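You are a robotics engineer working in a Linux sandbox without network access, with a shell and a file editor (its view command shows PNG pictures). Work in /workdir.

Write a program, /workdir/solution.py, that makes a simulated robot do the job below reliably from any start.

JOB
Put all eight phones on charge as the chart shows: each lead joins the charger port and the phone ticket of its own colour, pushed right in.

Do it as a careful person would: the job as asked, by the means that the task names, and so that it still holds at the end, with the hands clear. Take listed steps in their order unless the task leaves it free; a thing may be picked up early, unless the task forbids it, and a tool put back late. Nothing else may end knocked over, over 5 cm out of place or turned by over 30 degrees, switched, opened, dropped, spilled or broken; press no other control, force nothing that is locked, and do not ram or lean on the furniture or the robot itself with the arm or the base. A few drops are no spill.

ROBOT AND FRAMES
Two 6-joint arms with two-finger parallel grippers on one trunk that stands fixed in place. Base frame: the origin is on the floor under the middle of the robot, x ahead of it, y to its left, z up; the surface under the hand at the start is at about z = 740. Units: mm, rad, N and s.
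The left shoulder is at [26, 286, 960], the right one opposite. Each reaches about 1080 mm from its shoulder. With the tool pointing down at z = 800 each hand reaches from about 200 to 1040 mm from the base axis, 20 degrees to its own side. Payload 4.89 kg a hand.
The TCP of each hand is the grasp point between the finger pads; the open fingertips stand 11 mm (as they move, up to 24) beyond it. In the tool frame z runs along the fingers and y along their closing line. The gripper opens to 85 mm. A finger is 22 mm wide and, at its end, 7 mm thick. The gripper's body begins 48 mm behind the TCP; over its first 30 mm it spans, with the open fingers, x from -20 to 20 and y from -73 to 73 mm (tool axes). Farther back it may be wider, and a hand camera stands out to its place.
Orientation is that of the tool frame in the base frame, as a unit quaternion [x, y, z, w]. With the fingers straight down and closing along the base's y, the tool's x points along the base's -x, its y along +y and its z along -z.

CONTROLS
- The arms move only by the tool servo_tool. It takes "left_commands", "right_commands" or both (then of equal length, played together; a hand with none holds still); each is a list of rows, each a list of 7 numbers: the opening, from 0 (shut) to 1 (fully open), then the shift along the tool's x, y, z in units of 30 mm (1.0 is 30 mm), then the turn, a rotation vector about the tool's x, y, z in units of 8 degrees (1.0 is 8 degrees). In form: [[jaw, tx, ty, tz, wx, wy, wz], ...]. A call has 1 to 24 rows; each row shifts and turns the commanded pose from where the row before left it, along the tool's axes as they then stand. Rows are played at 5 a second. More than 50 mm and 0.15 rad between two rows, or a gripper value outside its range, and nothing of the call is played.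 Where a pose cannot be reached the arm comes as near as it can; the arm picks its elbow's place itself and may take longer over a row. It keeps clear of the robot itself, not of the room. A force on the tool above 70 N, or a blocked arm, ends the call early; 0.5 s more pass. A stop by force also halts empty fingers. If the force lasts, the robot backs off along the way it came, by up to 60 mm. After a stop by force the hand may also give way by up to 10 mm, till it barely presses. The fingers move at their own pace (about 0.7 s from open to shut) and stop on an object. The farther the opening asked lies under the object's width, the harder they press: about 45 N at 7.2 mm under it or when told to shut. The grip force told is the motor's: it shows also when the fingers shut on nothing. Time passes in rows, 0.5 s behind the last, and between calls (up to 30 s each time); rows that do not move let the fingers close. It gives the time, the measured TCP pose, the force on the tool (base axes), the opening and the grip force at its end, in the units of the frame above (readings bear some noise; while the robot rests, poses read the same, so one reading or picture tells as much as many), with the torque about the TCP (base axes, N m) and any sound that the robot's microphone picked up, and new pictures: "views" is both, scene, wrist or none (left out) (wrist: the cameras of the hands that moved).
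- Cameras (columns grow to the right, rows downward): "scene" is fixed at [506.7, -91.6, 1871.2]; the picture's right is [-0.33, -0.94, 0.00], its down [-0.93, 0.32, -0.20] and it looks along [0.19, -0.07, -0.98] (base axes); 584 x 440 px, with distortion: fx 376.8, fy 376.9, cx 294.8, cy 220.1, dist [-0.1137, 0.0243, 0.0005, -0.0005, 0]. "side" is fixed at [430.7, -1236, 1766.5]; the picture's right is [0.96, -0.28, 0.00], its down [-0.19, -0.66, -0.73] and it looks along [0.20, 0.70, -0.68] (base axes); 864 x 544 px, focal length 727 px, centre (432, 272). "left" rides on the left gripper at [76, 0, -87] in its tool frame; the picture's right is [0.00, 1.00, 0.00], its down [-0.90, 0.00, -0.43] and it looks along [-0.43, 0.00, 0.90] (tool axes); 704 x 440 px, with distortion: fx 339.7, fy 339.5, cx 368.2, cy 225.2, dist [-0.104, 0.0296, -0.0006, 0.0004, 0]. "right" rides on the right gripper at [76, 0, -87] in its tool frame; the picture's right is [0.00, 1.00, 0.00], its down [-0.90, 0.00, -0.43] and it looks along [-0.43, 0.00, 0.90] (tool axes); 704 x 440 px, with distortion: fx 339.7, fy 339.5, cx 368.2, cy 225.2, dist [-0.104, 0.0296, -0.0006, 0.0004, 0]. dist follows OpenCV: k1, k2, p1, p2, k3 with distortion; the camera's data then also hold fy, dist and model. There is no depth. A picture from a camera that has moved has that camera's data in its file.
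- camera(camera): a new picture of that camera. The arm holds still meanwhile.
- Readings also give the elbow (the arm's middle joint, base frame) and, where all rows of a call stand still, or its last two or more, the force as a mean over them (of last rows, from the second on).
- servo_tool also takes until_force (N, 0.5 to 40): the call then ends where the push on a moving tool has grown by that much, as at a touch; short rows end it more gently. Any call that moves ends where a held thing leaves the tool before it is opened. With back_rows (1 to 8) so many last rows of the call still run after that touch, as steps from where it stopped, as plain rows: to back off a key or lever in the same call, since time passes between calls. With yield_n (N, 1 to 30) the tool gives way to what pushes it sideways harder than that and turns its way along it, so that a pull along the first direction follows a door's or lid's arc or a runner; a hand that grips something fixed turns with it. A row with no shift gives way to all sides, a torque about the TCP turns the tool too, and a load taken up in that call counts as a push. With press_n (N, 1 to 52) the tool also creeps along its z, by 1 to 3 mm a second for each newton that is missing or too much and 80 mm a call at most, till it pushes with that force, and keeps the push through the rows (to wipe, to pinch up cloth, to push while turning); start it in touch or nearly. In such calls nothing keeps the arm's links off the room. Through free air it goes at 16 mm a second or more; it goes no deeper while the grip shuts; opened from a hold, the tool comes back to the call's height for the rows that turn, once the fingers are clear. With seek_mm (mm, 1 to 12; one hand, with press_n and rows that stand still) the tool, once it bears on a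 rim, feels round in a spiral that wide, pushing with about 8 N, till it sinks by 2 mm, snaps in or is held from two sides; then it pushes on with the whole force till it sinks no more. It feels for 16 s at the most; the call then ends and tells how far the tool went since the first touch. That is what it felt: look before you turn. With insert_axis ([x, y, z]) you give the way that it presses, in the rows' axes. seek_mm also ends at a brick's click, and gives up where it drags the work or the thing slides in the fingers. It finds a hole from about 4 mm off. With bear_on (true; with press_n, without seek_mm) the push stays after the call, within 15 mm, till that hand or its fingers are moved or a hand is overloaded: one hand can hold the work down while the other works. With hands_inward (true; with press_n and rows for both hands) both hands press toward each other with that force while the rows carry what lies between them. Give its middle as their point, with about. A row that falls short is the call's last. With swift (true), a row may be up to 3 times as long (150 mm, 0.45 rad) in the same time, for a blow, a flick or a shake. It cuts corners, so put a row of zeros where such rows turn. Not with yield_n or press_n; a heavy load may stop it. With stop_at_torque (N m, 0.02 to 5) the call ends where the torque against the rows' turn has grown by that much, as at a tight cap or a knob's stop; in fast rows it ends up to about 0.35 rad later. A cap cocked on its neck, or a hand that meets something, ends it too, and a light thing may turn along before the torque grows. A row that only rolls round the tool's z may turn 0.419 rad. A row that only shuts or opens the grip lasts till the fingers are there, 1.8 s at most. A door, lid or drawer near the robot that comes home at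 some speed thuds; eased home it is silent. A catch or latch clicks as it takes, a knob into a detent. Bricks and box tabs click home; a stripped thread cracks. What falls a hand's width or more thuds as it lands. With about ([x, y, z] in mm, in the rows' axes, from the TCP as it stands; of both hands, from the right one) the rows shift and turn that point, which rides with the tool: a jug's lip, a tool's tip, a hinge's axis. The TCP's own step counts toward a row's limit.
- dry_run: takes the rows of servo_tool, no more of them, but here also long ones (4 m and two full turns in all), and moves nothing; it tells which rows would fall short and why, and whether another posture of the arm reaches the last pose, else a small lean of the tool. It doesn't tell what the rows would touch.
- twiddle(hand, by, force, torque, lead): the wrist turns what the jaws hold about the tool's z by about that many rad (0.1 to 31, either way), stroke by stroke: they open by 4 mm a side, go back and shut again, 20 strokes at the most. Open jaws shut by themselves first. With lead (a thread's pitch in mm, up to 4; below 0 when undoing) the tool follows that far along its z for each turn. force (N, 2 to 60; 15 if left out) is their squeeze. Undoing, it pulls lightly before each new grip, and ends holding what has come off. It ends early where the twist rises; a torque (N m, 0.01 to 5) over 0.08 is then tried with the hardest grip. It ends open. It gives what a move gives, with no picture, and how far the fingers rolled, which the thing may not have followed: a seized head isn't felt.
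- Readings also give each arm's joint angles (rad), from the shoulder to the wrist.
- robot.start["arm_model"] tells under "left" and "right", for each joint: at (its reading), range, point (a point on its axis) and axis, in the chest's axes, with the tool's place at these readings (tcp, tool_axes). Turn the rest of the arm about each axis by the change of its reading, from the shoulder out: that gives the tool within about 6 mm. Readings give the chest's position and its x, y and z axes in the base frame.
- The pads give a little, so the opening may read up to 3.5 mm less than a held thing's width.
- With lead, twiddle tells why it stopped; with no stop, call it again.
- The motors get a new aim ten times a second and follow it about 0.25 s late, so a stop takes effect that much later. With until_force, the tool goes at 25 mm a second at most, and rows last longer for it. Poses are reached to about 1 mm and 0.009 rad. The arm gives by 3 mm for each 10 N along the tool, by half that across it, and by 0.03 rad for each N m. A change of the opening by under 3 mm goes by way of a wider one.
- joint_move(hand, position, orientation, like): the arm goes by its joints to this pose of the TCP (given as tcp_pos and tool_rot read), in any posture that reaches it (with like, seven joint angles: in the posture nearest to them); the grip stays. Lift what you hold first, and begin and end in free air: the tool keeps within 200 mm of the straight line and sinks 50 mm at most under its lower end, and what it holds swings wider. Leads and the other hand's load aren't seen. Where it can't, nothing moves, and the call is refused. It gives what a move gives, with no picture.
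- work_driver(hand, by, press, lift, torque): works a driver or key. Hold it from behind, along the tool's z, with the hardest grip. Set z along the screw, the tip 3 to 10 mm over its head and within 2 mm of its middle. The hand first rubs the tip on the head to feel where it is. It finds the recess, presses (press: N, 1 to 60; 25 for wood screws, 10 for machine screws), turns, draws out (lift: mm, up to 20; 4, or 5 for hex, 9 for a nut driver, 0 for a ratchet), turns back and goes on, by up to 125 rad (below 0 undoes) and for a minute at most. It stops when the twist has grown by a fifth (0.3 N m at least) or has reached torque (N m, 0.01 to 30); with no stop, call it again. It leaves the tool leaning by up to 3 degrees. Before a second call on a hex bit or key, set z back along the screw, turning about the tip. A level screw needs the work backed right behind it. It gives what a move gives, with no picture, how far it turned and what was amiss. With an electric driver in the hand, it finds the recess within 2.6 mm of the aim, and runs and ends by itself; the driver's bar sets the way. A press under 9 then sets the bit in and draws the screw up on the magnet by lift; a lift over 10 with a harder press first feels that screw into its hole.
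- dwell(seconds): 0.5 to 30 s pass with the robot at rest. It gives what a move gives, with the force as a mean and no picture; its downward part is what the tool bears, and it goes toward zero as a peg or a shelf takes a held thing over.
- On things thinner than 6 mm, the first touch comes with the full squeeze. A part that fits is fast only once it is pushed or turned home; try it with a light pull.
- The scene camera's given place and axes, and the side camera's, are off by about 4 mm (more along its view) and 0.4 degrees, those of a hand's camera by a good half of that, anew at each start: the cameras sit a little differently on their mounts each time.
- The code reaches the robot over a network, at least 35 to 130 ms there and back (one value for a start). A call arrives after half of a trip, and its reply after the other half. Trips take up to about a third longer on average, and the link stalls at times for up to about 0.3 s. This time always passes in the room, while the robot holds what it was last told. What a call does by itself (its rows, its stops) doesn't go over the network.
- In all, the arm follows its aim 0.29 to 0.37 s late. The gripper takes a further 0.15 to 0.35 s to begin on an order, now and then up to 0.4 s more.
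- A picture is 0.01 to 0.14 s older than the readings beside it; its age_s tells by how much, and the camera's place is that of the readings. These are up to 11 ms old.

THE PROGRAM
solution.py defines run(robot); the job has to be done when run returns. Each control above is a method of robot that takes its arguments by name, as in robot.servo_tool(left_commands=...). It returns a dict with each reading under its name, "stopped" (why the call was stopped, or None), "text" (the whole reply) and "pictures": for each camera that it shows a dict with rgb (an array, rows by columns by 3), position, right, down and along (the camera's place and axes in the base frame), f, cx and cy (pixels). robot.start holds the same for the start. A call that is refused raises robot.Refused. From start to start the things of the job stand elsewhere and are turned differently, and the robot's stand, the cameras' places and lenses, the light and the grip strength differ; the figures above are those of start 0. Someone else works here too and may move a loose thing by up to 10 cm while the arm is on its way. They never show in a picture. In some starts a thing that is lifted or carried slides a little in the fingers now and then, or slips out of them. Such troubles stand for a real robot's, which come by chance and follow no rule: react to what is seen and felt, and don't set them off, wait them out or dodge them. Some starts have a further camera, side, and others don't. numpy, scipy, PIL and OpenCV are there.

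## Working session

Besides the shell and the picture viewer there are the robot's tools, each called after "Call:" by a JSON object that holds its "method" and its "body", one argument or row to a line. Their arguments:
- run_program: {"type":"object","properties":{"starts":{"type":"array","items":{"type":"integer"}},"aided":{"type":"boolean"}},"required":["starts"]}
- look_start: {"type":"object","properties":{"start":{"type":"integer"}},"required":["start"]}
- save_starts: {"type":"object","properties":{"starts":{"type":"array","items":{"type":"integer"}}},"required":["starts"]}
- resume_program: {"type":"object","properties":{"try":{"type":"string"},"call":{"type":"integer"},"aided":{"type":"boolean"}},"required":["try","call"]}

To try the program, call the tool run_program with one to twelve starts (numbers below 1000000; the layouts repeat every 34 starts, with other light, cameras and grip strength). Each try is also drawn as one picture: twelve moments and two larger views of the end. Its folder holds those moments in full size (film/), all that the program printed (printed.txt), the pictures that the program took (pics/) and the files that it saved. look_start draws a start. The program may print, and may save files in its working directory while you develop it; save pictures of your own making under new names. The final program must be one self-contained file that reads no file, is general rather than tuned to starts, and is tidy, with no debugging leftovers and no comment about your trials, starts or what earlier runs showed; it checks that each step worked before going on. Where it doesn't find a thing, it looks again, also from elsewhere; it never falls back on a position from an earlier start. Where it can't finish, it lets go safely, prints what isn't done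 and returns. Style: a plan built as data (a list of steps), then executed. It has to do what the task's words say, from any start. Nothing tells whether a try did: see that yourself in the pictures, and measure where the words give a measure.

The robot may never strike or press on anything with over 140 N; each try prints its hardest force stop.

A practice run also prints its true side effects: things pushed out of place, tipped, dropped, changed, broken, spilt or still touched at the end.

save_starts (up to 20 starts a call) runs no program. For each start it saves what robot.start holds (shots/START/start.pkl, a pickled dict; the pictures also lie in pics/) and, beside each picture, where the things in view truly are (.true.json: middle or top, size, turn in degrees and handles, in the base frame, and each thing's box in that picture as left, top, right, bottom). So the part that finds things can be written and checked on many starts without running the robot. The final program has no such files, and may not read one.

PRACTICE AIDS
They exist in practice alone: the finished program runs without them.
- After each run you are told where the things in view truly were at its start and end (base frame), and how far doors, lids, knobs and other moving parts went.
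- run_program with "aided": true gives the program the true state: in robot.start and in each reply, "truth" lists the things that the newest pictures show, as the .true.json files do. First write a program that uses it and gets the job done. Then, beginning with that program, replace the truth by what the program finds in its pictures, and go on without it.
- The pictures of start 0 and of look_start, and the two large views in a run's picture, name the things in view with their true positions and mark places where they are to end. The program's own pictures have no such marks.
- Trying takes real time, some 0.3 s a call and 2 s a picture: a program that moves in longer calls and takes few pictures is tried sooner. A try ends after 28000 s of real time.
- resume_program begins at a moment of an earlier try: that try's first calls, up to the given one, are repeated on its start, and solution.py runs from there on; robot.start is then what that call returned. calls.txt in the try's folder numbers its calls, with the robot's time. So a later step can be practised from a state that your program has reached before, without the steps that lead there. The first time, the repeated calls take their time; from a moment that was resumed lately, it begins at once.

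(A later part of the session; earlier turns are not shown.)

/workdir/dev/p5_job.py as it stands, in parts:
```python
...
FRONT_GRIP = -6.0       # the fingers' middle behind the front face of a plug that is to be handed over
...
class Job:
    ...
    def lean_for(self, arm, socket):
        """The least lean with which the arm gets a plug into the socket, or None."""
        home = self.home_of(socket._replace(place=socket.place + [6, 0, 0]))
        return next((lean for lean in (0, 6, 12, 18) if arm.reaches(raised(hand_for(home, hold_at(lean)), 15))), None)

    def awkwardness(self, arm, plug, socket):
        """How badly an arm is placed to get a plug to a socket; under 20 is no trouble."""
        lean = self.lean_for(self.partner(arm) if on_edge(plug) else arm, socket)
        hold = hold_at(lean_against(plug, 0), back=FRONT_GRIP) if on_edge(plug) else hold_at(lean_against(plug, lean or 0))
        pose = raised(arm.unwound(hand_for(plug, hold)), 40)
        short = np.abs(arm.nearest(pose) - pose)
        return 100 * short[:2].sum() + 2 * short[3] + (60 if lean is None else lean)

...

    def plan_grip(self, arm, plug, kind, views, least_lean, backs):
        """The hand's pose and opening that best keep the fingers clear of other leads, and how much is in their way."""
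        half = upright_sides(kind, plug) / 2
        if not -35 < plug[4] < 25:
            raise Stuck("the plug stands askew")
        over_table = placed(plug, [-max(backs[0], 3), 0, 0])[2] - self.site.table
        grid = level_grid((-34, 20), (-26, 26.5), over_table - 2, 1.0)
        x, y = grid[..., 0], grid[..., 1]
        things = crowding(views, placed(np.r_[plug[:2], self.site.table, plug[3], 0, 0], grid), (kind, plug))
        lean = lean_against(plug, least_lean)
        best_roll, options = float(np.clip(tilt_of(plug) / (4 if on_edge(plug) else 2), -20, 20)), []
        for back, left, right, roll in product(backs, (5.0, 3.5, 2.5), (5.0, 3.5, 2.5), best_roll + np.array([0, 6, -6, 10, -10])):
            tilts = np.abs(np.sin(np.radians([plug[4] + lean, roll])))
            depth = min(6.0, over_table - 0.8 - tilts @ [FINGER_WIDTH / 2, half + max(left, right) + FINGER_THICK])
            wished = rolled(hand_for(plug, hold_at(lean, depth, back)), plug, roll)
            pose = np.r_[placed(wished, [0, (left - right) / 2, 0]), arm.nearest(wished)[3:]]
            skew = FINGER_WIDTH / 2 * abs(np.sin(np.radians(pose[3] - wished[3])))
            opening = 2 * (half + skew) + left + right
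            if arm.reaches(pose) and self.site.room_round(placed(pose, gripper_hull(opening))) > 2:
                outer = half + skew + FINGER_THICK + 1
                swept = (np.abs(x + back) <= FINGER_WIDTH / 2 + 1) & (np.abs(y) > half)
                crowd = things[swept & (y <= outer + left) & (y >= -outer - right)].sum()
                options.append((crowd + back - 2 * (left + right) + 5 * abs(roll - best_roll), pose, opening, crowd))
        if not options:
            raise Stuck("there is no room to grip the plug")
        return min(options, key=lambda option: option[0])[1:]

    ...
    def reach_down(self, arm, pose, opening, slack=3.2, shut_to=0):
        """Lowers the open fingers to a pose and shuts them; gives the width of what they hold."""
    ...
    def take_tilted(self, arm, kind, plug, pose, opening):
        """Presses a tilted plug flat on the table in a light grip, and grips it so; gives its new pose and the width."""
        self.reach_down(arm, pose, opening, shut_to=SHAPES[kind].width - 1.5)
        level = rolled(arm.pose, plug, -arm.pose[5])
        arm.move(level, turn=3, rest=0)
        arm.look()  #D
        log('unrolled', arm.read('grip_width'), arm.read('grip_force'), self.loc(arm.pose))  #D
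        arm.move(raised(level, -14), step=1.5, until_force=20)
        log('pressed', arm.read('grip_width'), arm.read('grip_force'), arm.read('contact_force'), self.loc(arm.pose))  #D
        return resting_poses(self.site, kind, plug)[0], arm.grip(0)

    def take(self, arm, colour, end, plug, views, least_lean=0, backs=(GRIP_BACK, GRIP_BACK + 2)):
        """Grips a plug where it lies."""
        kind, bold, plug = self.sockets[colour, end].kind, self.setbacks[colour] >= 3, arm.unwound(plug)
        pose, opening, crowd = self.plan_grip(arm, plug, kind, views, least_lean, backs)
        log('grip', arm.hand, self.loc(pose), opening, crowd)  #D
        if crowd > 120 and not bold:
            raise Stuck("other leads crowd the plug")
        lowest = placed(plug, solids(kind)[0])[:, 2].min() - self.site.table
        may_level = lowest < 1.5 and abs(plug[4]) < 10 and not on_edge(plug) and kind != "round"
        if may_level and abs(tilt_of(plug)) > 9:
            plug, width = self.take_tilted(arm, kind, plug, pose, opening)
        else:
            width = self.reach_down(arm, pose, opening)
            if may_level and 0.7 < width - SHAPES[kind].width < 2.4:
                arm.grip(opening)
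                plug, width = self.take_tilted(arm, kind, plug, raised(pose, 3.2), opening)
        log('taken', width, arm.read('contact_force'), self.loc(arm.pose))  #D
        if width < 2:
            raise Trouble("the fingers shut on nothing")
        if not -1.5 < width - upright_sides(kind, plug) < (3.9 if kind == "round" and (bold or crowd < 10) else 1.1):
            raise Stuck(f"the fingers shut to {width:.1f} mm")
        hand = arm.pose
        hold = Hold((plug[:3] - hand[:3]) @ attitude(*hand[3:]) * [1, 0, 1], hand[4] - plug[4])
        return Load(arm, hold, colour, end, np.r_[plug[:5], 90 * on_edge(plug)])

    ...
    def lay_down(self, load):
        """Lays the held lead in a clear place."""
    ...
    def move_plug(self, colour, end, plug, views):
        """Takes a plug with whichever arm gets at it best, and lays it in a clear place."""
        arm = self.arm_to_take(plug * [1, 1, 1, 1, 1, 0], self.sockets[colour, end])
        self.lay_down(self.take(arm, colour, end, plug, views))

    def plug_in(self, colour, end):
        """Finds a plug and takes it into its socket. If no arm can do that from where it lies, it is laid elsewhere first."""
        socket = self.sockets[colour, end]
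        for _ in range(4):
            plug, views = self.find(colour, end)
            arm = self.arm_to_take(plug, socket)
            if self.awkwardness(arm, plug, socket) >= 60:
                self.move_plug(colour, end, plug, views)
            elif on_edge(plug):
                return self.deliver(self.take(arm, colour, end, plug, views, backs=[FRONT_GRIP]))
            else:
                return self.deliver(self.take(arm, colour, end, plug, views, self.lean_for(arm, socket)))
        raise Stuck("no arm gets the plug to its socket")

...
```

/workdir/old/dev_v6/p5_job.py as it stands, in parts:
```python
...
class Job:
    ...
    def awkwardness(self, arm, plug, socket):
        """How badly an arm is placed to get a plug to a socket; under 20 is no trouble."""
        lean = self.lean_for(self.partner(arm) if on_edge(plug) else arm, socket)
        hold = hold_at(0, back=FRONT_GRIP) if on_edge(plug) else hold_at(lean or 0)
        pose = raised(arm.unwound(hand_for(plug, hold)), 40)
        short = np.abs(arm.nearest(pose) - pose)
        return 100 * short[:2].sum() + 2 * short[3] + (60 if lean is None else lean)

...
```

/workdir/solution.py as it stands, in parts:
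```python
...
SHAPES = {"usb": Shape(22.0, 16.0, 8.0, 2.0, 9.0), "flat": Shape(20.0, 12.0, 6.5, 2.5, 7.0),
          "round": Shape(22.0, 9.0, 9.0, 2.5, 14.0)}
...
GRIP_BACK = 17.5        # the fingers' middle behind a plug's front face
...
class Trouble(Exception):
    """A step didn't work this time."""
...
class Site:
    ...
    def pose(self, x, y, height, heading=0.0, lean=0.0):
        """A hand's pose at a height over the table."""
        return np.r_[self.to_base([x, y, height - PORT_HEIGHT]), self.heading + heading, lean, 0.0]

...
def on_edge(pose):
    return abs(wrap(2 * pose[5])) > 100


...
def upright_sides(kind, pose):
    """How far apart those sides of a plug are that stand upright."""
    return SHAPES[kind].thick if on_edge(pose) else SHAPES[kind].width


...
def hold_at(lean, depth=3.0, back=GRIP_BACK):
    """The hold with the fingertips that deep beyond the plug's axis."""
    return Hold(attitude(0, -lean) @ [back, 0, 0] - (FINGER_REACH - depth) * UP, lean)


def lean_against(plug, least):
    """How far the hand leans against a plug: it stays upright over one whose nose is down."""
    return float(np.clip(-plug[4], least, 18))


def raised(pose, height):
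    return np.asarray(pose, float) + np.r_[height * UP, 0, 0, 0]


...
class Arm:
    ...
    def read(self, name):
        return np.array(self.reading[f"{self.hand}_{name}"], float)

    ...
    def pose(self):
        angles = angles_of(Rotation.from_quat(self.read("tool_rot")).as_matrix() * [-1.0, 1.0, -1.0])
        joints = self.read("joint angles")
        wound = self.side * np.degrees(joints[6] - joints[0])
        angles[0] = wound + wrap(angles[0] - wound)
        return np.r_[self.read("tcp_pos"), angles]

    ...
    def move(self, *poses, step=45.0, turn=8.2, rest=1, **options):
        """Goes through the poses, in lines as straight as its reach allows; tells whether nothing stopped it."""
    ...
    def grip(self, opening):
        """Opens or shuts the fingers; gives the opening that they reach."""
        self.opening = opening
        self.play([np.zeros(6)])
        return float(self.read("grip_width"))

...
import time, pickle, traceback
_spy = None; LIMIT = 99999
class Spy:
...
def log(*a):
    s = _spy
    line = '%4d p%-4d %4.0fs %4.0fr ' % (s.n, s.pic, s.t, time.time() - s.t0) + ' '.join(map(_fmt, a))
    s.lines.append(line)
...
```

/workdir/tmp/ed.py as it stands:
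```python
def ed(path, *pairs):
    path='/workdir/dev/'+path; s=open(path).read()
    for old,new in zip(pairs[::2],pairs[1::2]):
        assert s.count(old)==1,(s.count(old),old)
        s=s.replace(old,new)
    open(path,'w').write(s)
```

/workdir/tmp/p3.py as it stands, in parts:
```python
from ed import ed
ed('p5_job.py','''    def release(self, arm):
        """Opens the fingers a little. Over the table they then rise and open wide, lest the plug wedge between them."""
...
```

View /workdir/tmp/a.png

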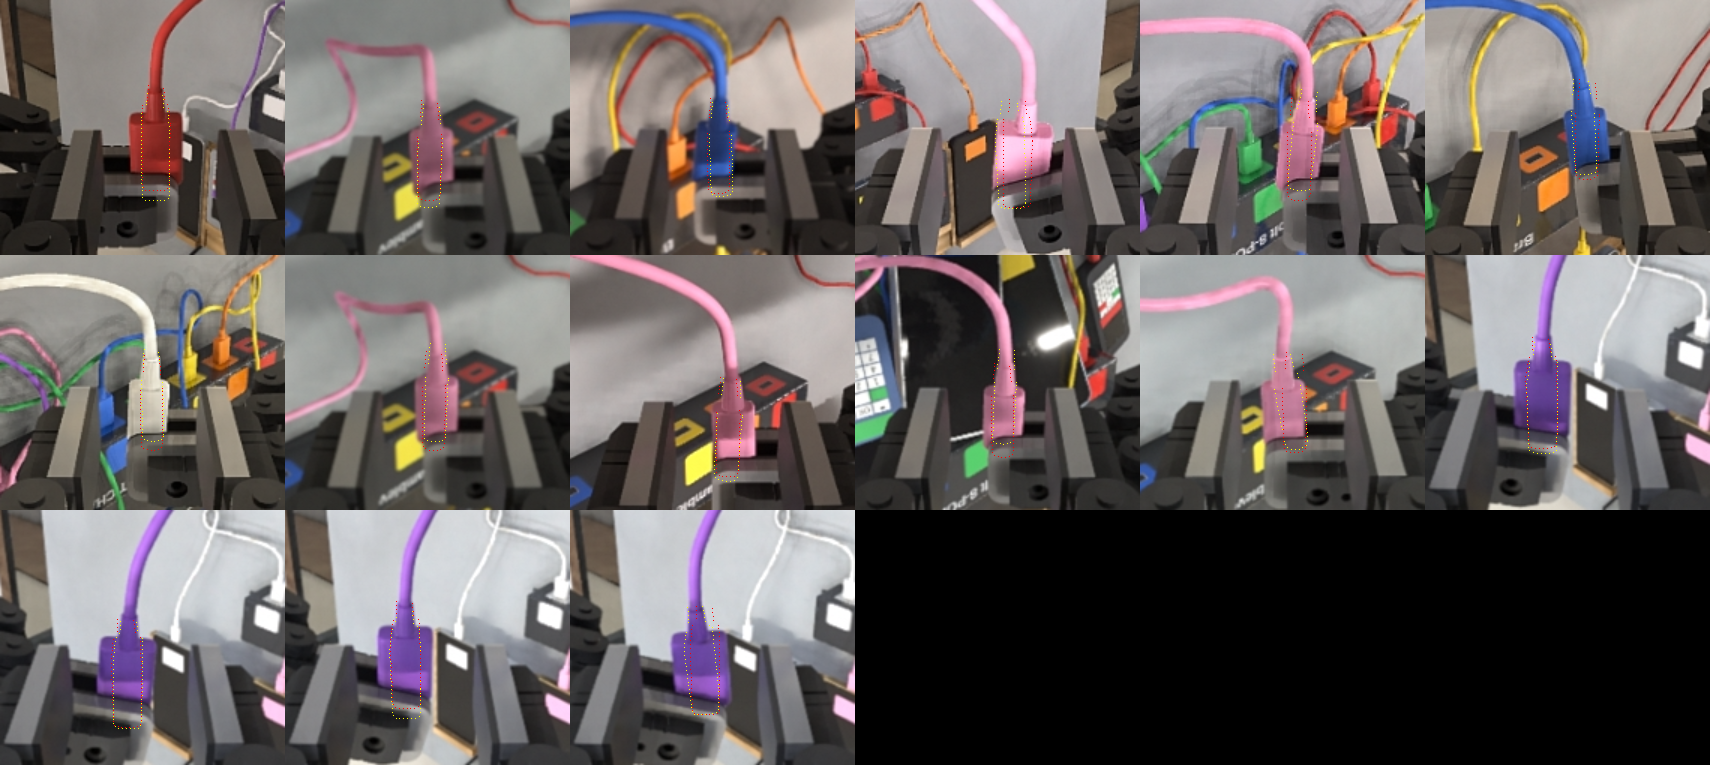

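```bash
cd /workdir && cat > tmp/ed51.py <<'EOF'
from ed import ed
ed('p5_job.py',
'hold = hold_at(lean_against(plug, 0), back=FRONT_GRIP) if on_edge(plug)','hold = hold_at(0, back=FRONT_GRIP) if on_edge(plug)',
'def plan_grip(self, arm, plug, kind, views, least_lean, backs):','def plan_grip(self, arm, plug, kind, views, lean, backs):',
'''        lean = lean_against(plug, least_lean)
''','',
'''views, least_lean=0, backs=(GRIP_BACK, GRIP_BACK + 2)):
        """Grips a plug where it lies."""''','''views, lean, backs=(GRIP_BACK, GRIP_BACK + 2)):
        """Grips a plug where it lies, with the hand leaning that far against it."""''',
'kind, views, least_lean, backs)\n        log','kind, views, lean, backs)\n        log',
'self.lay_down(self.take(arm, colour, end, plug, views))','self.lay_down(self.take(arm, colour, end, plug, views, lean_against(plug, 0)))',
'plug, views, backs=[FRONT_GRIP]))','plug, views, 0, [FRONT_GRIP]))',
'plug, views, self.lean_for(arm, socket)))','plug, views, lean_against(plug, self.lean_for(arm, socket))))',
)
EOF
(cd tmp && python ed51.py) && grep -n "least_lean\|lean_against" dev/*.py; cat dev/p3_phone.py; cat build.sh; ./build.sh && sed -i 's/LIMIT = 99999/LIMIT = 190/' solution.py
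```

```text
dev/p4_arm.py:23:def lean_against(plug, least):
dev/p5_job.py:119:        hold = hold_at(0, back=FRONT_GRIP) if on_edge(plug) else hold_at(lean_against(plug, lean or 0))
dev/p5_job.py:710:        self.lay_down(self.take(arm, colour, end, plug, views, lean_against(plug, 0)))
dev/p5_job.py:723:                return self.deliver(self.take(arm, colour, end, plug, views, lean_against(plug, self.lean_for(arm, socket))))


# ---------------------------------------------------------------- the phones

Socket = namedtuple("Socket", "place kind")     # place is the middle of its mouth, in the site's frame


def rim_contrast(views, site, kind, places):
    """How much a bright rim stands out round a dark hole at each of the places."""
    if kind == "round":
        turn = np.arange(12) * np.pi / 6
        edges = np.c_[np.cos(turn), np.sin(turn), np.cos(turn), np.sin(turn)] * [*np.divide(SOCKET_SIZE[kind], 2), 1, 1]
    else:
        edges = rectangle_edges(*SOCKET_SIZE[kind], 0.8, 1.0)
    rim, hole = (np.insert(edges[:, :2] + out * edges[:, 2:], 0, 0.0, 1) for out in (0.4, -0.6))
    total = 0
    for view in views:
        light = np.sqrt(view.rgb.mean(2))
        bright, dark = (sample(light, view.project(site.to_base(places[:, None] + part))) for part in (rim, hole))
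        total = total + np.clip(bright - dark, -3, 3).mean(1)
    return total / len(views)


def fit_socket(views, site, socket, reach):
    """The socket as the pictures show it within reach of where it was thought to be, and how clearly."""
    mouth = site.to_base(socket.place)
    views = [view for view in views if view.inside(view.project(mouth), 15)
             and np.linalg.norm(mouth - view.place) < 330 and (mouth - view.place) @ site.axes[:, 0] > 60]
    if not views:
        return socket, 0.0
    place = socket.place
    for span, step in ((np.array(reach, float), 0.5), (np.minimum(reach, 0.4), 0.2)):
        steps = [np.arange(-side, side + 0.01, step) for side in span]
        places = place + np.stack(np.meshgrid(*steps), -1).reshape(-1, 3)
        contrast = rim_contrast(views, site, socket.kind, places)
        place = places[contrast.argmax()]
    return Socket(place, socket.kind), contrast.max()


def find_phone(views, site, colour, others):
    """The socket of the phone with a ticket of that colour; others are the sockets of the phones already found."""
    y_range = (-420.0, 420.0)
    ys = np.arange(*y_range, 1.0)
    free = np.all([np.abs(ys - socket.place[1]) > 50 for socket in others], 0)
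    ticket = np.r_[np.full(6, -0.5 / 12), np.full(TICKET_WIDTH, 1 / TICKET_WIDTH), np.full(6, -0.5 / 12)]
    options = []
    for kind, (x_range, z) in TICKETS.items():
        strip = site.to_base(level_grid(x_range, y_range, z, 1.0))
        shown = np.max([np.convolve(sample(view.likeness(colour), view.project(strip)).mean(0), ticket, "same")
                        for view in views], 0) * free
        rough = Socket(np.array([PHONE_FACE, ys[shown.argmax()], SOCKET_HEIGHT[kind]]), kind)
        if shown.max() > 0.25:
            socket, contrast = fit_socket(views, site, rough, (3, 14, 0))
            options.append((shown.max() * contrast, socket))
    log('phone', colour, [(round(float(q), 2), s.kind, s.place.round(1).tolist()) for q, s in options])  #D
    quality, socket = max(options, key=lambda option: option[0], default=(0, None))
    if quality < 0.35:
        raise Trouble(f"the {colour} phone wasn't found")
    return socket
#!/bin/bash
cd /workdir
if [ "$1" = final ]; then cat dev/p[0-9]_*.py | grep -v '#D$' > solution.py; else cat dev/p[0-9]_*.py dev/x_debug.py > solution.py; fi
python -m pyflakes solution.py 2>/dev/null; python -c "import solution" && wc -l solution.py
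1851 solution.py
```

```bash
cd /workdir && ./build.sh && grep -n "LIMIT =" solution.py
```

```text
1851 solution.py
1815:_spy = None; LIMIT = 99999
```

Call:
{"method": "run_program", "body": {
  "starts": [220,215,209]
}}

```text
start 220: the program ran to its end; ended at 1446 s after 707 calls; force stops 0; side effects: none; picture: runs/027_start220/film.png
truly, at the start (base frame, mm): orange lead middle [792.0, -54.0, 742.0]; orange usb plug middle [770.0, 45.0, 744.0], turned 2.0 degrees; orange phone plug middle [806.0, 46.0, 743.0], turned 2.0 degrees; red lead middle [717.0, 74.0, 742.0]; red usb plug middle [717.0, 177.0, 744.0], turned -28.0 degrees; red phone plug middle [750.0, 162.0, 744.0], turned -28.0 degrees; yellow lead middle [775.0, -286.0, 742.0]; yellow usb plug middle [732.0, -377.0, 744.0], turned 165.0 degrees; yellow phone plug middle [766.0, -386.0, 743.0], turned 165.0 degrees; blue lead middle [654.0, 113.0, 742.0]; blue usb plug middle [582.0, 184.0, 744.0], turned 35.0 degrees; blue phone plug middle [612.0, 205.0, 743.0], turned 35.0 degrees; green lead middle [682.0, -536.0, 742.0]; green usb plug middle [705.0, -637.0, 744.0], turned -142.0 degrees; green phone plug middle [735.0, -617.0, 744.0], turned -142.0 degrees; pink lead middle [642.0, -266.0, 742.0]
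truly, at the end (base frame, mm): orange lead middle [789.0, 29.0, 778.0]; orange usb plug middle [818.0, -68.0, 771.0], turned -91.0 degrees; orange phone plug middle [899.0, 88.0, 810.0], turned -90.0 degrees; red lead middle [810.0, -55.0, 784.0]; red usb plug middle [819.0, -23.0, 770.0], turned -90.0 degrees; red phone plug middle [901.0, 14.0, 814.0], turned -90.0 degrees; yellow lead middle [779.0, -54.0, 770.0]; yellow usb plug middle [819.0, -113.0, 770.0], turned -90.0 degrees; yellow phone plug middle [899.0, -61.0, 811.0], turned -90.0 degrees; blue lead middle [792.0, -137.0, 778.0]; blue usb plug middle [818.0, -202.0, 771.0], turned -91.0 degrees; blue phone plug middle [899.0, -149.0, 810.0], turned -90.0 degrees; green lead middle [806.0, -145.0, 790.0]; green usb plug middle [818.0, -158.0, 770.0], turned -90.0 degrees; green phone plug middle [901.0, -224.0, 813.0], turned -90.0 degrees; pink lead middle [793.0, -252.0, 780.0]
set_aside green charger: something is in the fingers' way
plug_in white phone: the fingers shut to 7.7 mm
plug_in white phone: the fingers shut to 13.8 mm
All eight phones are on charge.
troubles 3 real 2481 cpu 293

start 215: the program ran to its end; ended at 875 s after 470 calls; force stops 0; side effects: none; picture: runs/027_start215/film.png
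truly, at the start (base frame, mm): orange lead middle [653.0, -113.0, 742.0]; orange usb plug middle [646.0, -12.0, 744.0], turned -6.0 degrees; orange phone plug middle [681.0, -16.0, 743.0], turned -6.0 degrees; red lead middle [755.0, 212.0, 742.0]; red usb plug middle [683.0, 284.0, 744.0], turned 35.0 degrees; red phone plug middle [711.0, 306.0, 744.0], turned 35.0 degrees; yellow lead middle [575.0, -154.0, 742.0]; yellow usb plug middle [548.0, -252.0, 744.0], turned 175.0 degrees; yellow phone plug middle [584.0, -255.0, 743.0], turned 175.0 degrees; blue lead middle [466.0, 118.0, 742.0]; blue usb plug middle [504.0, 211.0, 744.0], turned -32.0 degrees; blue phone plug middle [535.0, 192.0, 743.0], turned -32.0 degrees; green lead middle [716.0, -463.0, 742.0]; green usb plug middle [744.0, -561.0, 744.0], turned -154.0 degrees; green phone plug middle [777.0, -547.0, 744.0], turned -154.0 degrees; pink lead middle [503.0, -216.0, 743.0]
truly, at the end (base frame, mm): orange lead middle [687.0, 79.0, 781.0]; orange usb plug middle [718.0, -18.0, 771.0], turned -90.0 degrees; orange phone plug middle [799.0, 139.0, 810.0], turned -90.0 degrees; red lead middle [693.0, 17.0, 771.0]; red usb plug middle [719.0, 27.0, 770.0], turned -90.0 degrees; red phone plug middle [801.0, 64.0, 813.0], turned -89.0 degrees; yellow lead middle [680.0, -4.0, 767.0]; yellow usb plug middle [719.0, -62.0, 770.0], turned -90.0 degrees; yellow phone plug middle [799.0, -11.0, 810.0], turned -90.0 degrees; blue lead middle [692.0, -87.0, 780.0]; blue usb plug middle [719.0, -152.0, 770.0], turned -90.0 degrees; blue phone plug middle [799.0, -99.0, 810.0], turned -90.0 degrees; green lead middle [699.0, -176.0, 769.0]; green usb plug middle [718.0, -107.0, 770.0], turned -90.0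 degrees; green phone plug middle [801.0, -174.0, 813.0], turned -90.0 degrees; pink lead middle [684.0, -214.0, 768.0]
plug_in green phone: the plug didn't click
All eight phones are on charge.
troubles 1 real 1578 cpu 141

start 209: the program ran to its end; ended at 917 s after 478 calls; force stops 0; side effects: none; picture: runs/027_start209/film.png
truly, at the start (base frame, mm): orange lead middle [803.0, -110.0, 742.0]; orange usb plug middle [736.0, -34.0, 744.0], turned 31.0 degrees; orange phone plug middle [767.0, -16.0, 743.0], turned 31.0 degrees; red lead middle [795.0, 54.0, 742.0]; red usb plug middle [822.0, 149.0, 744.0], turned -24.0 degrees; red phone plug middle [856.0, 137.0, 744.0], turned -24.0 degrees; yellow lead middle [666.0, -239.0, 742.0]; yellow usb plug middle [625.0, -332.0, 744.0], turned 167.0 degrees; yellow phone plug middle [660.0, -340.0, 743.0], turned 167.0 degrees; blue lead middle [788.0, 172.0, 742.0]; blue usb plug middle [772.0, 268.0, 744.0], turned 7.0 degrees; blue phone plug middle [808.0, 273.0, 743.0], turned 7.0 degrees; green lead middle [972.0, -634.0, 742.0]; green usb plug middle [900.0, -705.0, 744.0], turned 145.0 degrees; green phone plug middle [928.0, -728.0, 744.0], turned 145.0 degrees; pink lead middle [707.0, -364.0, 742.0]
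truly, at the end (base frame, mm): orange lead middle [837.0, -21.0, 780.0]; orange usb plug middle [869.0, -117.0, 770.0], turned -90.0 degrees; orange phone plug middle [949.0, 39.0, 810.0], turned -90.0 degrees; red lead middle [835.0, -81.0, 771.0]; red usb plug middle [869.0, -73.0, 770.0], turned -90.0 degrees; red phone plug middle [951.0, -36.0, 814.0], turned -90.0 degrees; yellow lead middle [827.0, -105.0, 771.0]; yellow usb plug middle [869.0, -163.0, 770.0], turned -90.0 degrees; yellow phone plug middle [949.0, -111.0, 811.0], turned -90.0 degrees; blue lead middle [840.0, -190.0, 773.0]; blue usb plug middle [868.0, -252.0, 771.0], turned -90.0 degrees; blue phone plug middle [949.0, -199.0, 810.0], turned -90.0 degrees; green lead middle [839.0, -276.0, 782.0]; green usb plug middle [868.0, -208.0, 770.0], turned -90.0 degrees; green phone plug middle [951.0, -275.0, 814.0], turned -90.0 degrees; pink lead middle [849.0, -301.0, 769.0]
plug_in white phone: the fingers shut on nothing
All eight phones are on charge.
troubles 1 real 1596 cpu 185
```

```bash
cd /workdir; sed -n '/== plug_in white phone/,/== plug_in [^w]/p' runs/027_start220/log.txt | grep -v -E "inspect|order|survey|ready" | cut -c1-170 | head -70; echo; grep -B12 -A22 "didn't click" runs/027_start215/log.txt | grep -v -E "order|survey|ready" | cut -c1-170| head -50; echo; grep -B8 -A16 "shut on nothing" runs/027_start209/log.txt | grep -v -E "order|survey|ready" | cut -c1-170
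```

```text
 431 p427   905s 1539r == plug_in white phone
 437 p437   914s 1555r sight right [-81.3 -183.3 4.4 -25.1 -0.0 91.0] 0.66 -> [-83.3 -181.6 8.1 -21.7 6.2 89.8] 0.86
 437 p437   914s 1556r grip right [-101.4 -174.3 25.6 -21.7 6.2 -0.1] 16.50 0.00
 439 p437   921s 1561r down [-0.1 0.4 -1.3 0.1 -0.1 -0.2] [0.6 -0.2 0.1] False
 440 p437   923s 1564r width 6.60 [1.2 -0.7 0.3]
 440 p437   923s 1564r taken 6.60 [1.2 -0.7 0.3] [-101.5 -173.9 24.3 -21.7 6.4 0.2]
 441 p437   924s 1569r place [-140.0 -37.5 -21.7] 36.78
 454 p454   946s 1620r sight right [-128.4 -141.6 4.0 -17.7 -0.1 96.2] 0.84 -> [-126.3 -142.4 6.7 -11.5 2.0 92.0] 0.87
 454 p454   946s 1621r grip right [-144.1 -138.9 25.0 -11.5 2.0 0.5] 16.50 0.00
 456 p454   953s 1626r down [2.5 0.0 -0.5 0.0 0.1 -0.4] [0.5 0.0 0.2] False
 457 p454   954s 1628r width 7.20 [-0.2 0.0 0.0]
 457 p454   954s 1628r taken 7.20 [-0.2 0.0 0.0] [-141.6 -138.9 24.4 -11.5 2.1 0.1]
 458 p454   956s 1634r place [-220.0 -117.5 -11.5] 36.47
 471 p471   977s 1686r sight right [-174.8 -147.7 5.7 -27.6 0.0 87.4] 0.88 -> [-171.3 -149.0 6.1 -23.7 -4.0 103.7] 0.88
 471 p471   977s 1686r grip right [-187.7 -143.0 25.4 -23.9 -0.0 3.4] 16.50 0.00
 473 p471   984s 1692r down [-0.3 -1.4 -1.8 0.2 0.1 0.0] [0.8 -0.1 0.3] False
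 474 p471   985s 1694r width 7.10 [-0.1 -0.2 -0.7]
 474 p471   985s 1694r taken 7.10 [-0.1 -0.2 -0.7] [-188.2 -144.4 23.6 -24.0 -0.2 3.6]
 475 p471   987s 1701r place [-180.0 22.5 36.3] 67.94
 488 p488  1012s 1753r sight right [-174.8 -17.6 3.3 86.4 0.3 0.0] 0.90 -> [-176.4 -16.3 7.9 83.3 -15.9 -52.0] 0.87
 488 p488  1012s 1754r grip left [-171.5 -5.3 26.5 83.3 -15.9 9.5] 16.50 0.16
 491 p488  1025s 1766r down [2.0 0.7 0.4 0.0 -0.2 -0.1] [-0.6 -1.2 -0.2] False
 492 p488  1027s 1768r width 7.70 [0.1 -0.5 1.9]
 492 p488  1027s 1768r taken 7.70 [0.1 -0.5 1.9] [-169.7 -4.7 27.4 83.3 -16.2 9.4]
 496 p488  1033s 1775r TROUBLE the fingers shut to 7.7 mm
 509 p509  1052s 1803r == land_again white
 511 p509  1061s 1811r down [1.1 1.6 1.2 0.2 -0.0 0.0] [0.6 0.6 -0.4] False
 512 p509  1062s 1813r width 16.00 [0.5 -2.9 -0.3]
 513 p509  1064s 1819r HEARD pop
 517 p517  1070s 1837r landing [-210.4 -279.0] 22.00 side 1.00 aside 0.00
 520 p520  1076s 1849r hold [19.5 0.0 -20.7] 0 seen [-0.7 -0.5 -0.8] [0.0 0.7 0.0] 0.63
 525 p524  1083s 1865r enter [0.3 -1.6 -2.1 -0.4] [-1.5 -0.2 0.2] True
 531 p530  1091s 1880r enter [4.4 0.4 0.8 -0.1] [-8.3 2.8 3.3] False
 532 p530  1093s 1885r push -1.80 [-23.6 -1.2 4.7] ['snap'] False
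 534 p530  1097s 1888r == plug_in white phone
 540 p540  1110s 1910r sight right [-142.5 -168.4 3.3 -182.9 -0.0 -0.1] 0.74 -> [-149.1 -170.1 9.9 -183.1 -3.0 -40.8] 0.85
 540 p540  1110s 1911r grip right [-129.9 -176.7 30.0 -179.5 -0.2 -20.0] 20.48 15.87
 542 p540  1118s 1918r down [-0.4 -0.1 -0.5 0.4 0.1 0.4] [-0.1 0.1 2.9] False
 543 p540  1119s 1921r width 13.80 [-0.3 -0.4 -0.2]
 543 p540  1119s 1921r taken 13.80 [-0.3 -0.4 -0.2] [-130.6 -176.6 28.4 -179.1 -0.0 -19.6]
 547 p540  1124s 1929r TROUBLE the fingers shut to 13.8 mm
 574 p574  1175s 1995r == land_again white
 577 p574  1188s 2006r down [-1.2 -0.2 0.2 0.2 -0.1 -0.1] [-0.4 0.3 1.3] False
 578 p574  1190s 2008r width 15.90 [-0.8 1.7 -0.2]
 579 p574  1192s 2013r HEARD pop
 583 p583  1197s 2029r landing [-242.1 -178.7] 27.83 side 1.00 aside 0.00
 586 p586  1203s 2042r hold [19.5 0.0 -20.7] 0 seen [1.7 -0.3 0.1] [0.7 0.8 0.0] 0.59
 593 p592  1212s 2063r enter [3.6 -0.0 0.6 0.4] [1.1 0.1 -0.3] True
 594 p592  1215s 2068r push 1.01 [-0.6 0.1 1.0] ['snap'] True
 596 p592  1218s 2070r == plug_in white phone
 602 p602  1229s 2087r sight right [-169.8 -162.8 3.2 171.6 0.2 -0.4] 0.55 -> [-174.8 -162.8 7.9 -185.4 -17.1 -60.3] 0.87
 602 p602  1229s 2087r grip right [-156.2 -163.6 31.4 -167.9 -0.1 7.1] 21.40 29.99
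 605 p602  1244s 2102r down [-0.8 0.1 -2.7 0.1 0.2 -0.1] [-0.5 -0.1 0.5] False
 606 p602  1246s 2106r width 7.10 [-0.3 0.5 -0.2]
 606 p602  1246s 2106r taken 7.10 [-0.3 0.5 -0.2] [-157.0 -163.5 28.8 -167.8 0.1 7.0]
 607 p602  1247s 2113r place [-160.0 -77.5 -155.4] 100.18
 622 p622  1281s 2175r sight left [-170.9 -77.0 7.9 151.5 -0.0 95.3] 0.87 -> [-171.7 -76.1 5.7 149.4 -20.1 94.6] 0.76
 622 p622  1281s 2175r grip left [-182.8 -69.0 24.2 124.5 -20.1 1.1] 25.73 3.74
 625 p622  1296s 2190r down [-1.7 -0.9 0.8 -0.2 0.0 -0.1] [-1.1 0.0 1.3] False
 626 p622  1297s 2193r width 7.10 [1.0 0.4 -0.1]
 626 p622  1297s 2193r taken 7.10 [1.0 0.4 -0.1] [-184.5 -69.8 25.2 124.3 -20.1 1.0]
 633 p632  1310s 2224r meet [0.2 0.5 1.4 -0.1 0.1 -0.3] True
 634 p632  1311s 2227r width [12.1] [-0.3 -2.9 0.8]
 639 p639  1325s 2253r hold [20.0 0.0 -19.7] 0 seen [-2.1 -0.5 -1.0] [0.2 1.7 0.1] 0.46
 644 p643  1331s 2269r enter [4.8 1.0 0.2 0.1] [-7.2 0.1 -1.2] False
 645 p643  1334s 2273r push -2.28 [-20.9 -2.2 2.5] ['snap'] False
 647 p643  1338s 2277r == plug_in purple charger

 135 p135   275s  425r sight right [-194.6 138.2 4.5 102.5 -0.1 -1.7] 0.95 -> [-195.3 138.0 4.5 101.2 -0.0 0.0] 0.86
 135 p135   275s  425r grip right [-191.8 120.8 24.5 101.2 -0.0 0.0] 19.00 0.02
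 137 p135   280s  429r down [1.2 -0.1 0.2 -0.2 0.2 -0.0] [0.9 -0.4 -0.2] False
 138 p135   282s  431r width 9.30 [-0.7 0.2 1.5]
 138 p135   282s  431r taken 9.30 [-0.7 0.2 1.5] [-191.2 121.2 24.6 101.0 0.2 -0.0]
 141 p141   288s  442r hold [17.2 0.0 -20.1] 0.16 seen [0.9 0.7 -1.6] [-0.1 0.4 -0.1] 0.71
 148 p147   296s  457r enter [2.9 -0.2 0.9 0.2] [-1.1 0.5 0.6] True
 149 p147   299s  462r push 3.23 [-2.6 -0.5 2.0] [] True
 149 p147   299s  462r FAILED the plug didn't click
 151 p147   302s  466r TROUBLE the plug didn't click
 164 p164   322s  502r == press_home green phone
 167 p164   345s  516r down [-1.2 0.1 0.6 0.2 0.1 -0.0] [0.4 1.1 0.7] False
 168 p164   346s  518r width 9.00 [-0.8 -0.2 0.2]
 169 p164   349s  524r push -3.73 [-26.6 -4.2 6.6] ['snap'] False
 171 p164   353s  529r == plug_in pink charger
 175 p175   357s  536r sight right [-247.7 -187.7 4.0 -88.5 -1.2 -0.3] 0.94 -> [-247.2 -188.0 4.0 -87.9 -0.0 0.0] 0.85
 175 p175   357s  537r grip right [-247.8 -170.5 24.5 -87.9 -0.0 0.0] 26.00 0.00
 177 p175   363s  541r down [0.3 -0.5 -0.3 0.2 0.2 -0.1] [0.3 -0.1 -0.2] False
 178 p175   364s  542r width 15.80 [-0.3 0.2 1.3]
 178 p175   364s  542r taken 15.80 [-0.3 0.2 1.3] [-247.5 -171.0 24.5 -87.7 0.2 -0.1]
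 181 p181   370s  555r landing [-156.2 73.6] 10.25 side 1.00 aside 0.00
 184 p184   376s  568r hold [16.9 -0.0 -20.5] 0.24 seen [1.5 0.5 -2.3] [-0.3 -0.2 0.0] 0.83
 189 p188   384s  584r enter [4.3 0.2 -1.1 -0.3] [-1.3 -0.5 0.5] True
 190 p188   387s  588r push -0.15 [-17.3 -0.7 6.3] ['snap'] False
 192 p188   390s  592r == plug_in pink phone
 198 p198   399s  605r sight right [-152.4 41.2 3.3 78.4 0.2 -1.1] 0.96 -> [-152.9 41.5 3.3 78.3 -0.0 -0.0] 0.99
 198 p198   399s  606r grip right [-156.4 24.4 24.5 78.3 -0.0 -0.0] 22.00 0.00

 125 p121   289s  445r == plug_in white phone
 131 p131   300s  459r sight right [-238.7 -196.9 3.2 124.3 0.3 0.3] 0.77 -> [-239.0 -195.3 5.6 123.8 2.2 28.0] 0.78
 131 p131   300s  459r grip right [-223.9 -207.4 28.5 123.8 2.2 14.0] 22.00 0.00
 133 p131   305s  463r down [0.9 -0.0 -0.2 0.1 -0.0 -0.3] [0.3 0.0 -0.4] False
 134 p131   306s  464r width 11.10 [0.8 0.1 -0.3]
 136 p136   308s  468r unrolled [11.1] [0.0] [-227.7 -210.9 30.1 123.9 2.1 0.4]
 137 p136   310s  472r pressed [11.1] [0.4] [0.2 -0.4 2.8] [-226.7 -211.1 30.1 123.9 2.3 0.3]
 138 p136   311s  474r taken 0.20 [0.1 0.3 2.8] [-226.7 -211.1 30.2 123.9 2.7 -0.1]
 142 p136   317s  480r TROUBLE the fingers shut on nothing
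 155 p155   339s  518r == plug_in white phone
 162 p162   368s  547r sight right [-237.5 -194.4 3.2 123.3 0.3 1.1] 0.73 -> [-238.0 -193.6 5.7 122.4 2.3 29.3] 0.79
 162 p162   368s  548r grip right [-222.9 -205.9 28.7 122.4 2.3 14.7] 22.00 0.00
 164 p162   374s  551r down [1.3 -1.0 1.0 -0.1 -0.1 -0.1] [-0.7 -0.2 -0.1] False
 165 p162   375s  552r width 10.80 [-0.4 0.2 -0.8]
 167 p167   376s  555r unrolled [10.8] [0.0] [-227.4 -210.0 30.0 122.6 2.4 0.1]
 168 p167   380s  560r pressed [12.2] [4.4] [-4.2 2.0 15.6] [-226.8 -210.3 23.9 122.2 1.9 0.0]
 169 p167   381s  561r taken 12.20 [-5.0 1.2 17.9] [-226.9 -210.6 23.9 122.1 2.2 -0.1]
 172 p172   387s  576r hold [19.5 0.0 -21.4] 2.16 seen [0.4 -0.2 -0.6] [0.4 0.7 -0.0] 0.45
 177 p176   394s  591r enter [5.7 -0.3 -0.2 0.4] [-9.3 -0.9 2.0] False
 178 p176   395s  595r push -2.11 [-20.8 1.7 2.2] ['snap'] False
```

```bash
cd /workdir && for f in runs/02[0367]_*/log.txt; do grep -B5 -A2 " unrolled " $f | awk -v f=${f:5:12} '/ sight /{r=$(NF-1); z=$(NF-4); le=$(NF-2)} / grip /{g=$9; gr=$12; o=$13} / down /{dz=$8} / width /{w=$6} / unrolled /{u=$6" "$7" z"$10} / pressed /{p=$6" "$7" fz"$10" z"$13} / taken /{print f, $1, "plug z",z,"lean",le,"roll",r,"| grip z",g,"roll",gr,"open",o,"dz",dz,"w",w,"| unr",u,"| pr",p,"| taken",$6}'; done
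```

```text
020_start86/ 620 plug z 6.9 lean -4.6 roll 31.3] | grip z 29.1 roll 15.6] open 26.00 dz 0.9 w 17.00 | unr [17.0] [7.2] z33.2 | pr [16.0] [5.2] fz15.8] z24.7 | taken 16.00
020_start88/ 247 plug z 4.9 lean -0.1 roll 29.5] | grip z 28.3 roll 14.8] open 22.00 dz 0.4 w 10.70 | unr [10.7] [0.1] z30.8 | pr [11.7] [12.2] fz0.9] z29.3 | taken 2.80
020_start88/ 303 plug z 4.3 lean 1.0 roll -13.4] | grip z 26.6 roll -6.7] open 22.00 dz 0.7 w 12.60 | unr [12.6] [11.6] z27.8 | pr [12.0] [11.0] fz1.0] z24.8 | taken 12.00
020_start91/ 471 plug z 4.9 lean -5.8 roll -9.2] | grip z 26.0 roll -4.6] open 26.00 dz -0.2 w 16.40 | unr [16.4] [5.0] z26.8 | pr [16.0] [5.1] fz1.0] z24.2 | taken 16.00
023_start115 813 plug z 3.9 lean -7.4 roll -12.2] | grip z 26.3 roll -6.1] open 22.00 dz -1.2 w 12.70 | unr [12.7] [11.7] z25.6 | pr [12.4] [9.9] fz2.3] z23.6 | taken 12.40
023_start128 451 plug z 6.2 lean 4.3 roll 26.0] | grip z 28.7 roll 13.0] open 22.00 dz 0.8 w 10.10 | unr [10.1] [0.1] z31.1 | pr [10.1] [0.0] fz1.6] z31.3 | taken 0.00
023_start130 570 plug z 5.0 lean -6.2 roll -15.2] | grip z 26.7 roll -7.5] open 22.00 dz 1.2 w 12.10 | unr [12.1] [10.8] z28.6 | pr [12.1] [11.0] fz4.3] z27.3 | taken 12.10
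026_start173 233 plug z 5.8 lean -0.0 roll 20.7] | grip z 27.7 roll 10.4] open 26.00 dz -0.2 w 16.40 | unr [16.4] [4.5] z29.2 | pr [15.9] [3.2] fz4.7] z23.3 | taken 15.90
026_start173 367 plug z 5.8 lean -0.0 roll 20.7] | grip z 24.5 roll 0.0] open 26.00 dz 0.5 w 17.20 | unr [17.2] [5.1] z28.3 | pr [16.0] [3.2] fz17.5] z23.4 | taken 16.00
026_start181 449 plug z  lean  roll  | grip z 24.5 roll 0.0] open 26.00 dz 0.3 w 18.50 | unr [18.5] [18.4] z28.1 | pr [17.2] [11.9] fz2.0] z24.3 | taken 17.20
026_start186 175 plug z 10.2 lean 8.7 roll 32.5] | grip z 30.5 roll 16.2] open 26.00 dz 0.5 w 14.60 | unr [15.4] [4.9] z31.6 | pr [15.9] [6.0] fz1.9] z25.2 | taken 15.90
026_start186 283 plug z 7.4 lean 6.5 roll 36.4] | grip z 29.9 roll 18.2] open 22.00 dz 0.2 w 11.00 | unr [11.0] [0.0] z31.9 | pr [11.0] [2.7] fz5.3] z30.1 | taken 7.30
027_start209 138 plug z 5.6 lean 2.2 roll 28.0] | grip z 28.5 roll 14.0] open 22.00 dz -0.2 w 11.10 | unr [11.1] [0.0] z30.1 | pr [11.1] [0.4] fz2.8] z30.1 | taken 0.20
027_start209 169 plug z 5.7 lean 2.3 roll 29.3] | grip z 28.7 roll 14.7] open 22.00 dz 1.0 w 10.80 | unr [10.8] [0.0] z30.0 | pr [12.2] [4.4] fz15.6] z23.9 | taken 12.20
```

```bash
cd /workdir && cat > tmp/ed52.py <<'EOF'
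from ed import ed
ed('p5_job.py',
'''        self.reach_down(arm, pose, opening, shut_to=SHAPES[kind].width - 1.5)
''','''        self.reach_down(arm, pose, opening, shut_to=SHAPES[kind].width + 2.5)
        arm.move(raised(pose, -12 * abs(np.sin(np.radians(pose[5])))), step=1, until_force=3)
        log('sunk', arm.pose - pose, arm.read('contact_force'), bool(arm.reading['stopped']))  #D
        arm.grip(SHAPES[kind].width - 1.5)
''',
'''            raise Trouble("the fingers shut on nothing")
        if not -1.5 < width - upright_sides(kind, plug) < (3.9 if kind == "round" and (bold or crowd < 10) else 1.1):
''','''            raise (Stuck if bold else Trouble)("the fingers shut on nothing")
        excess = 3.9 if kind == "round" and (bold or crowd < 10) else 1.7 if on_edge(plug) else 1.1
        if not -1.5 < width - upright_sides(kind, plug) < excess:
''')
EOF
(cd tmp && python ed52.py) && ./build.sh && sed -i 's/LIMIT = 99999/LIMIT = 185/' solution.py; python - <<'EOF'
import re,glob
for d in sorted(glob.glob('/workdir/runs/02[0367]_*')):
    s=int(d.split('start')[1]); print(d.split('/')[-1][:3],s%34,open(d+'/log.txt').read().count('TROUBLE'),end=' | ')
EOF
```

```text
1855 solution.py
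020 33 0 | 020 1 1 | 020 4 2 | 020 5 0 | 020 7 1 | 020 8 1 | 020 10 0 | 020 18 4 | 020 19 1 | 020 20 2 | 020 22 1 | 020 23 5 | 023 11 3 | 023 12 1 | 023 13 18 | 023 14 4 | 023 17 1 | 023 24 0 | 023 26 5 | 023 28 14 | 023 29 8 | 023 32 1 | 023 5 0 | 023 10 1 | 026 29 0 | 026 1 0 | 026 3 0 | 026 5 1 | 026 10 1 | 026 11 6 | 026 12 0 | 026 13 0 | 026 14 1 | 026 16 10 | 026 23 0 | 026 28 0 | 027 5 1 | 027 11 1 | 027 16 3 | 
```

Call:
{"method": "run_program", "body": {
  "starts": [209]
}}

```text
start 209: the program ran to its end; ended at 354 s after 185 calls; force stops 0; side effects: cb purple lead b is still touched; picture: runs/028_start209/film.png
truly, at the start (base frame, mm): orange lead middle [803.0, -110.0, 742.0]; orange usb plug middle [736.0, -34.0, 744.0], turned 31.0 degrees; orange phone plug middle [767.0, -16.0, 743.0], turned 31.0 degrees; red lead middle [795.0, 54.0, 742.0]; red usb plug middle [822.0, 149.0, 744.0], turned -24.0 degrees; red phone plug middle [856.0, 137.0, 744.0], turned -24.0 degrees; yellow lead middle [666.0, -239.0, 742.0]; yellow usb plug middle [625.0, -332.0, 744.0], turned 167.0 degrees; yellow phone plug middle [660.0, -340.0, 743.0], turned 167.0 degrees; blue lead middle [788.0, 172.0, 742.0]; blue usb plug middle [772.0, 268.0, 744.0], turned 7.0 degrees; blue phone plug middle [808.0, 273.0, 743.0], turned 7.0 degrees; green lead middle [972.0, -634.0, 742.0]; green usb plug middle [900.0, -705.0, 744.0], turned 145.0 degrees; green phone plug middle [928.0, -728.0, 744.0], turned 145.0 degrees; pink lead middle [707.0, -364.0, 742.0]
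truly, at the end (base frame, mm): orange lead middle [682.0, -660.0, 743.0]; orange usb plug middle [813.0, -642.0, 745.0], turned -91.0 degrees; orange phone plug middle [668.0, -789.0, 743.0], turned -174.0 degrees; red lead middle [795.0, 54.0, 742.0]; red usb plug middle [822.0, 149.0, 744.0], turned -24.0 degrees; red phone plug middle [856.0, 137.0, 744.0], turned -24.0 degrees; yellow lead middle [665.0, -239.0, 742.0]; yellow usb plug middle [625.0, -332.0, 744.0], turned 167.0 degrees; yellow phone plug middle [660.0, -340.0, 743.0], turned 169.0 degrees; blue lead middle [788.0, 172.0, 742.0]; blue usb plug middle [772.0, 268.0, 744.0], turned 7.0 degrees; blue phone plug middle [808.0, 273.0, 743.0], turned 7.0 degrees; green lead middle [972.0, -634.0, 742.0]; green usb plug middle [900.0, -705.0, 744.0], turned 145.0 degrees; green phone plug middle [928.0, -728.0, 744.0], turned 145.0 degrees; pink lead middle [851.0, -300.0, 770.0]
lution.py", line 1531, in release
    arm.grip(width + 8)
    ~~~~~~~~^^^^^^^^^^^
  File "solution.py", line 955, in grip
    self.play([np.zeros(6)])
    ~~~~~~~~~^^^^^^^^^^^^^^^
  File "solution.py", line 921, in play
    self.reading = self.note(self.robot.servo_tool(**{f"{self.hand}_commands": rows[first:first + 24]}, **options))
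                             ~~~~~~~~~~~~~~~~~~~~~^^^^^^^^^^^^^^^^^^^^^^^^^^^^^^^^^^^^^^^^^^^^^^^^^^^^^^^^^^^^^^^^
  File "solution.py", line 1827, in call
    if s.n >= LIMIT: raise KeyError("limit")
                     ^^^^^^^^^^^^^^^^^^^^^^^
KeyError: 'limit'

troubles 0 real 641 cpu 74
```

```bash
cd /workdir && sed -n '/== plug_in white phone/,/== plug_in [^w]/p' runs/028_start209/log.txt | cut -c1-170; ./build.sh; grep -n "LIMIT =" solution.py
```

```text
 126 p122   261s  464r == plug_in white phone
 132 p132   272s  480r sight right [-237.9 -193.8 3.2 123.6 0.3 0.9] 0.75 -> [-238.4 -192.2 3.3 122.7 -0.0 0.0] 0.80
 132 p132   272s  481r grip right [-228.9 -207.0 24.5 122.7 -0.0 0.0] 22.00 0.00
 134 p132   276s  485r down [-0.5 0.2 -0.3 0.2 -0.0 -0.2] [0.7 -0.1 0.6] False
 135 p132   278s  487r width 11.90 [0.6 -0.6 -0.3]
 135 p132   278s  487r taken 11.90 [0.6 -0.6 -0.3] [-229.4 -206.6 24.2 122.9 -0.0 -0.2]
 138 p138   284s  503r hold [17.0 -0.0 -21.0] -0.04 seen [0.9 0.1 -1.0] [-0.7 2.2 -0.0] 0.50
 140 p138   286s  509r ready (0, 0) [-0.7 -0.3 -1.2 -0.0]
 141 p138   287s  511r ready (0, 0) [-0.1 0.2 -1.3 -0.0]
 142 p138   288s  513r ready (0, 0) [-0.0 0.1 0.1 -0.0]
 144 p143   291s  518r enter [4.5 -0.4 -0.2 -0.0] [-7.6 -0.2 3.8] False
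 145 p143   293s  522r push -1.23 [-19.5 0.9 3.2] ['snap'] False
 147 p143   296s  526r == plug_in purple charger
1855 solution.py
1819:_spy = None; LIMIT = 99999
```

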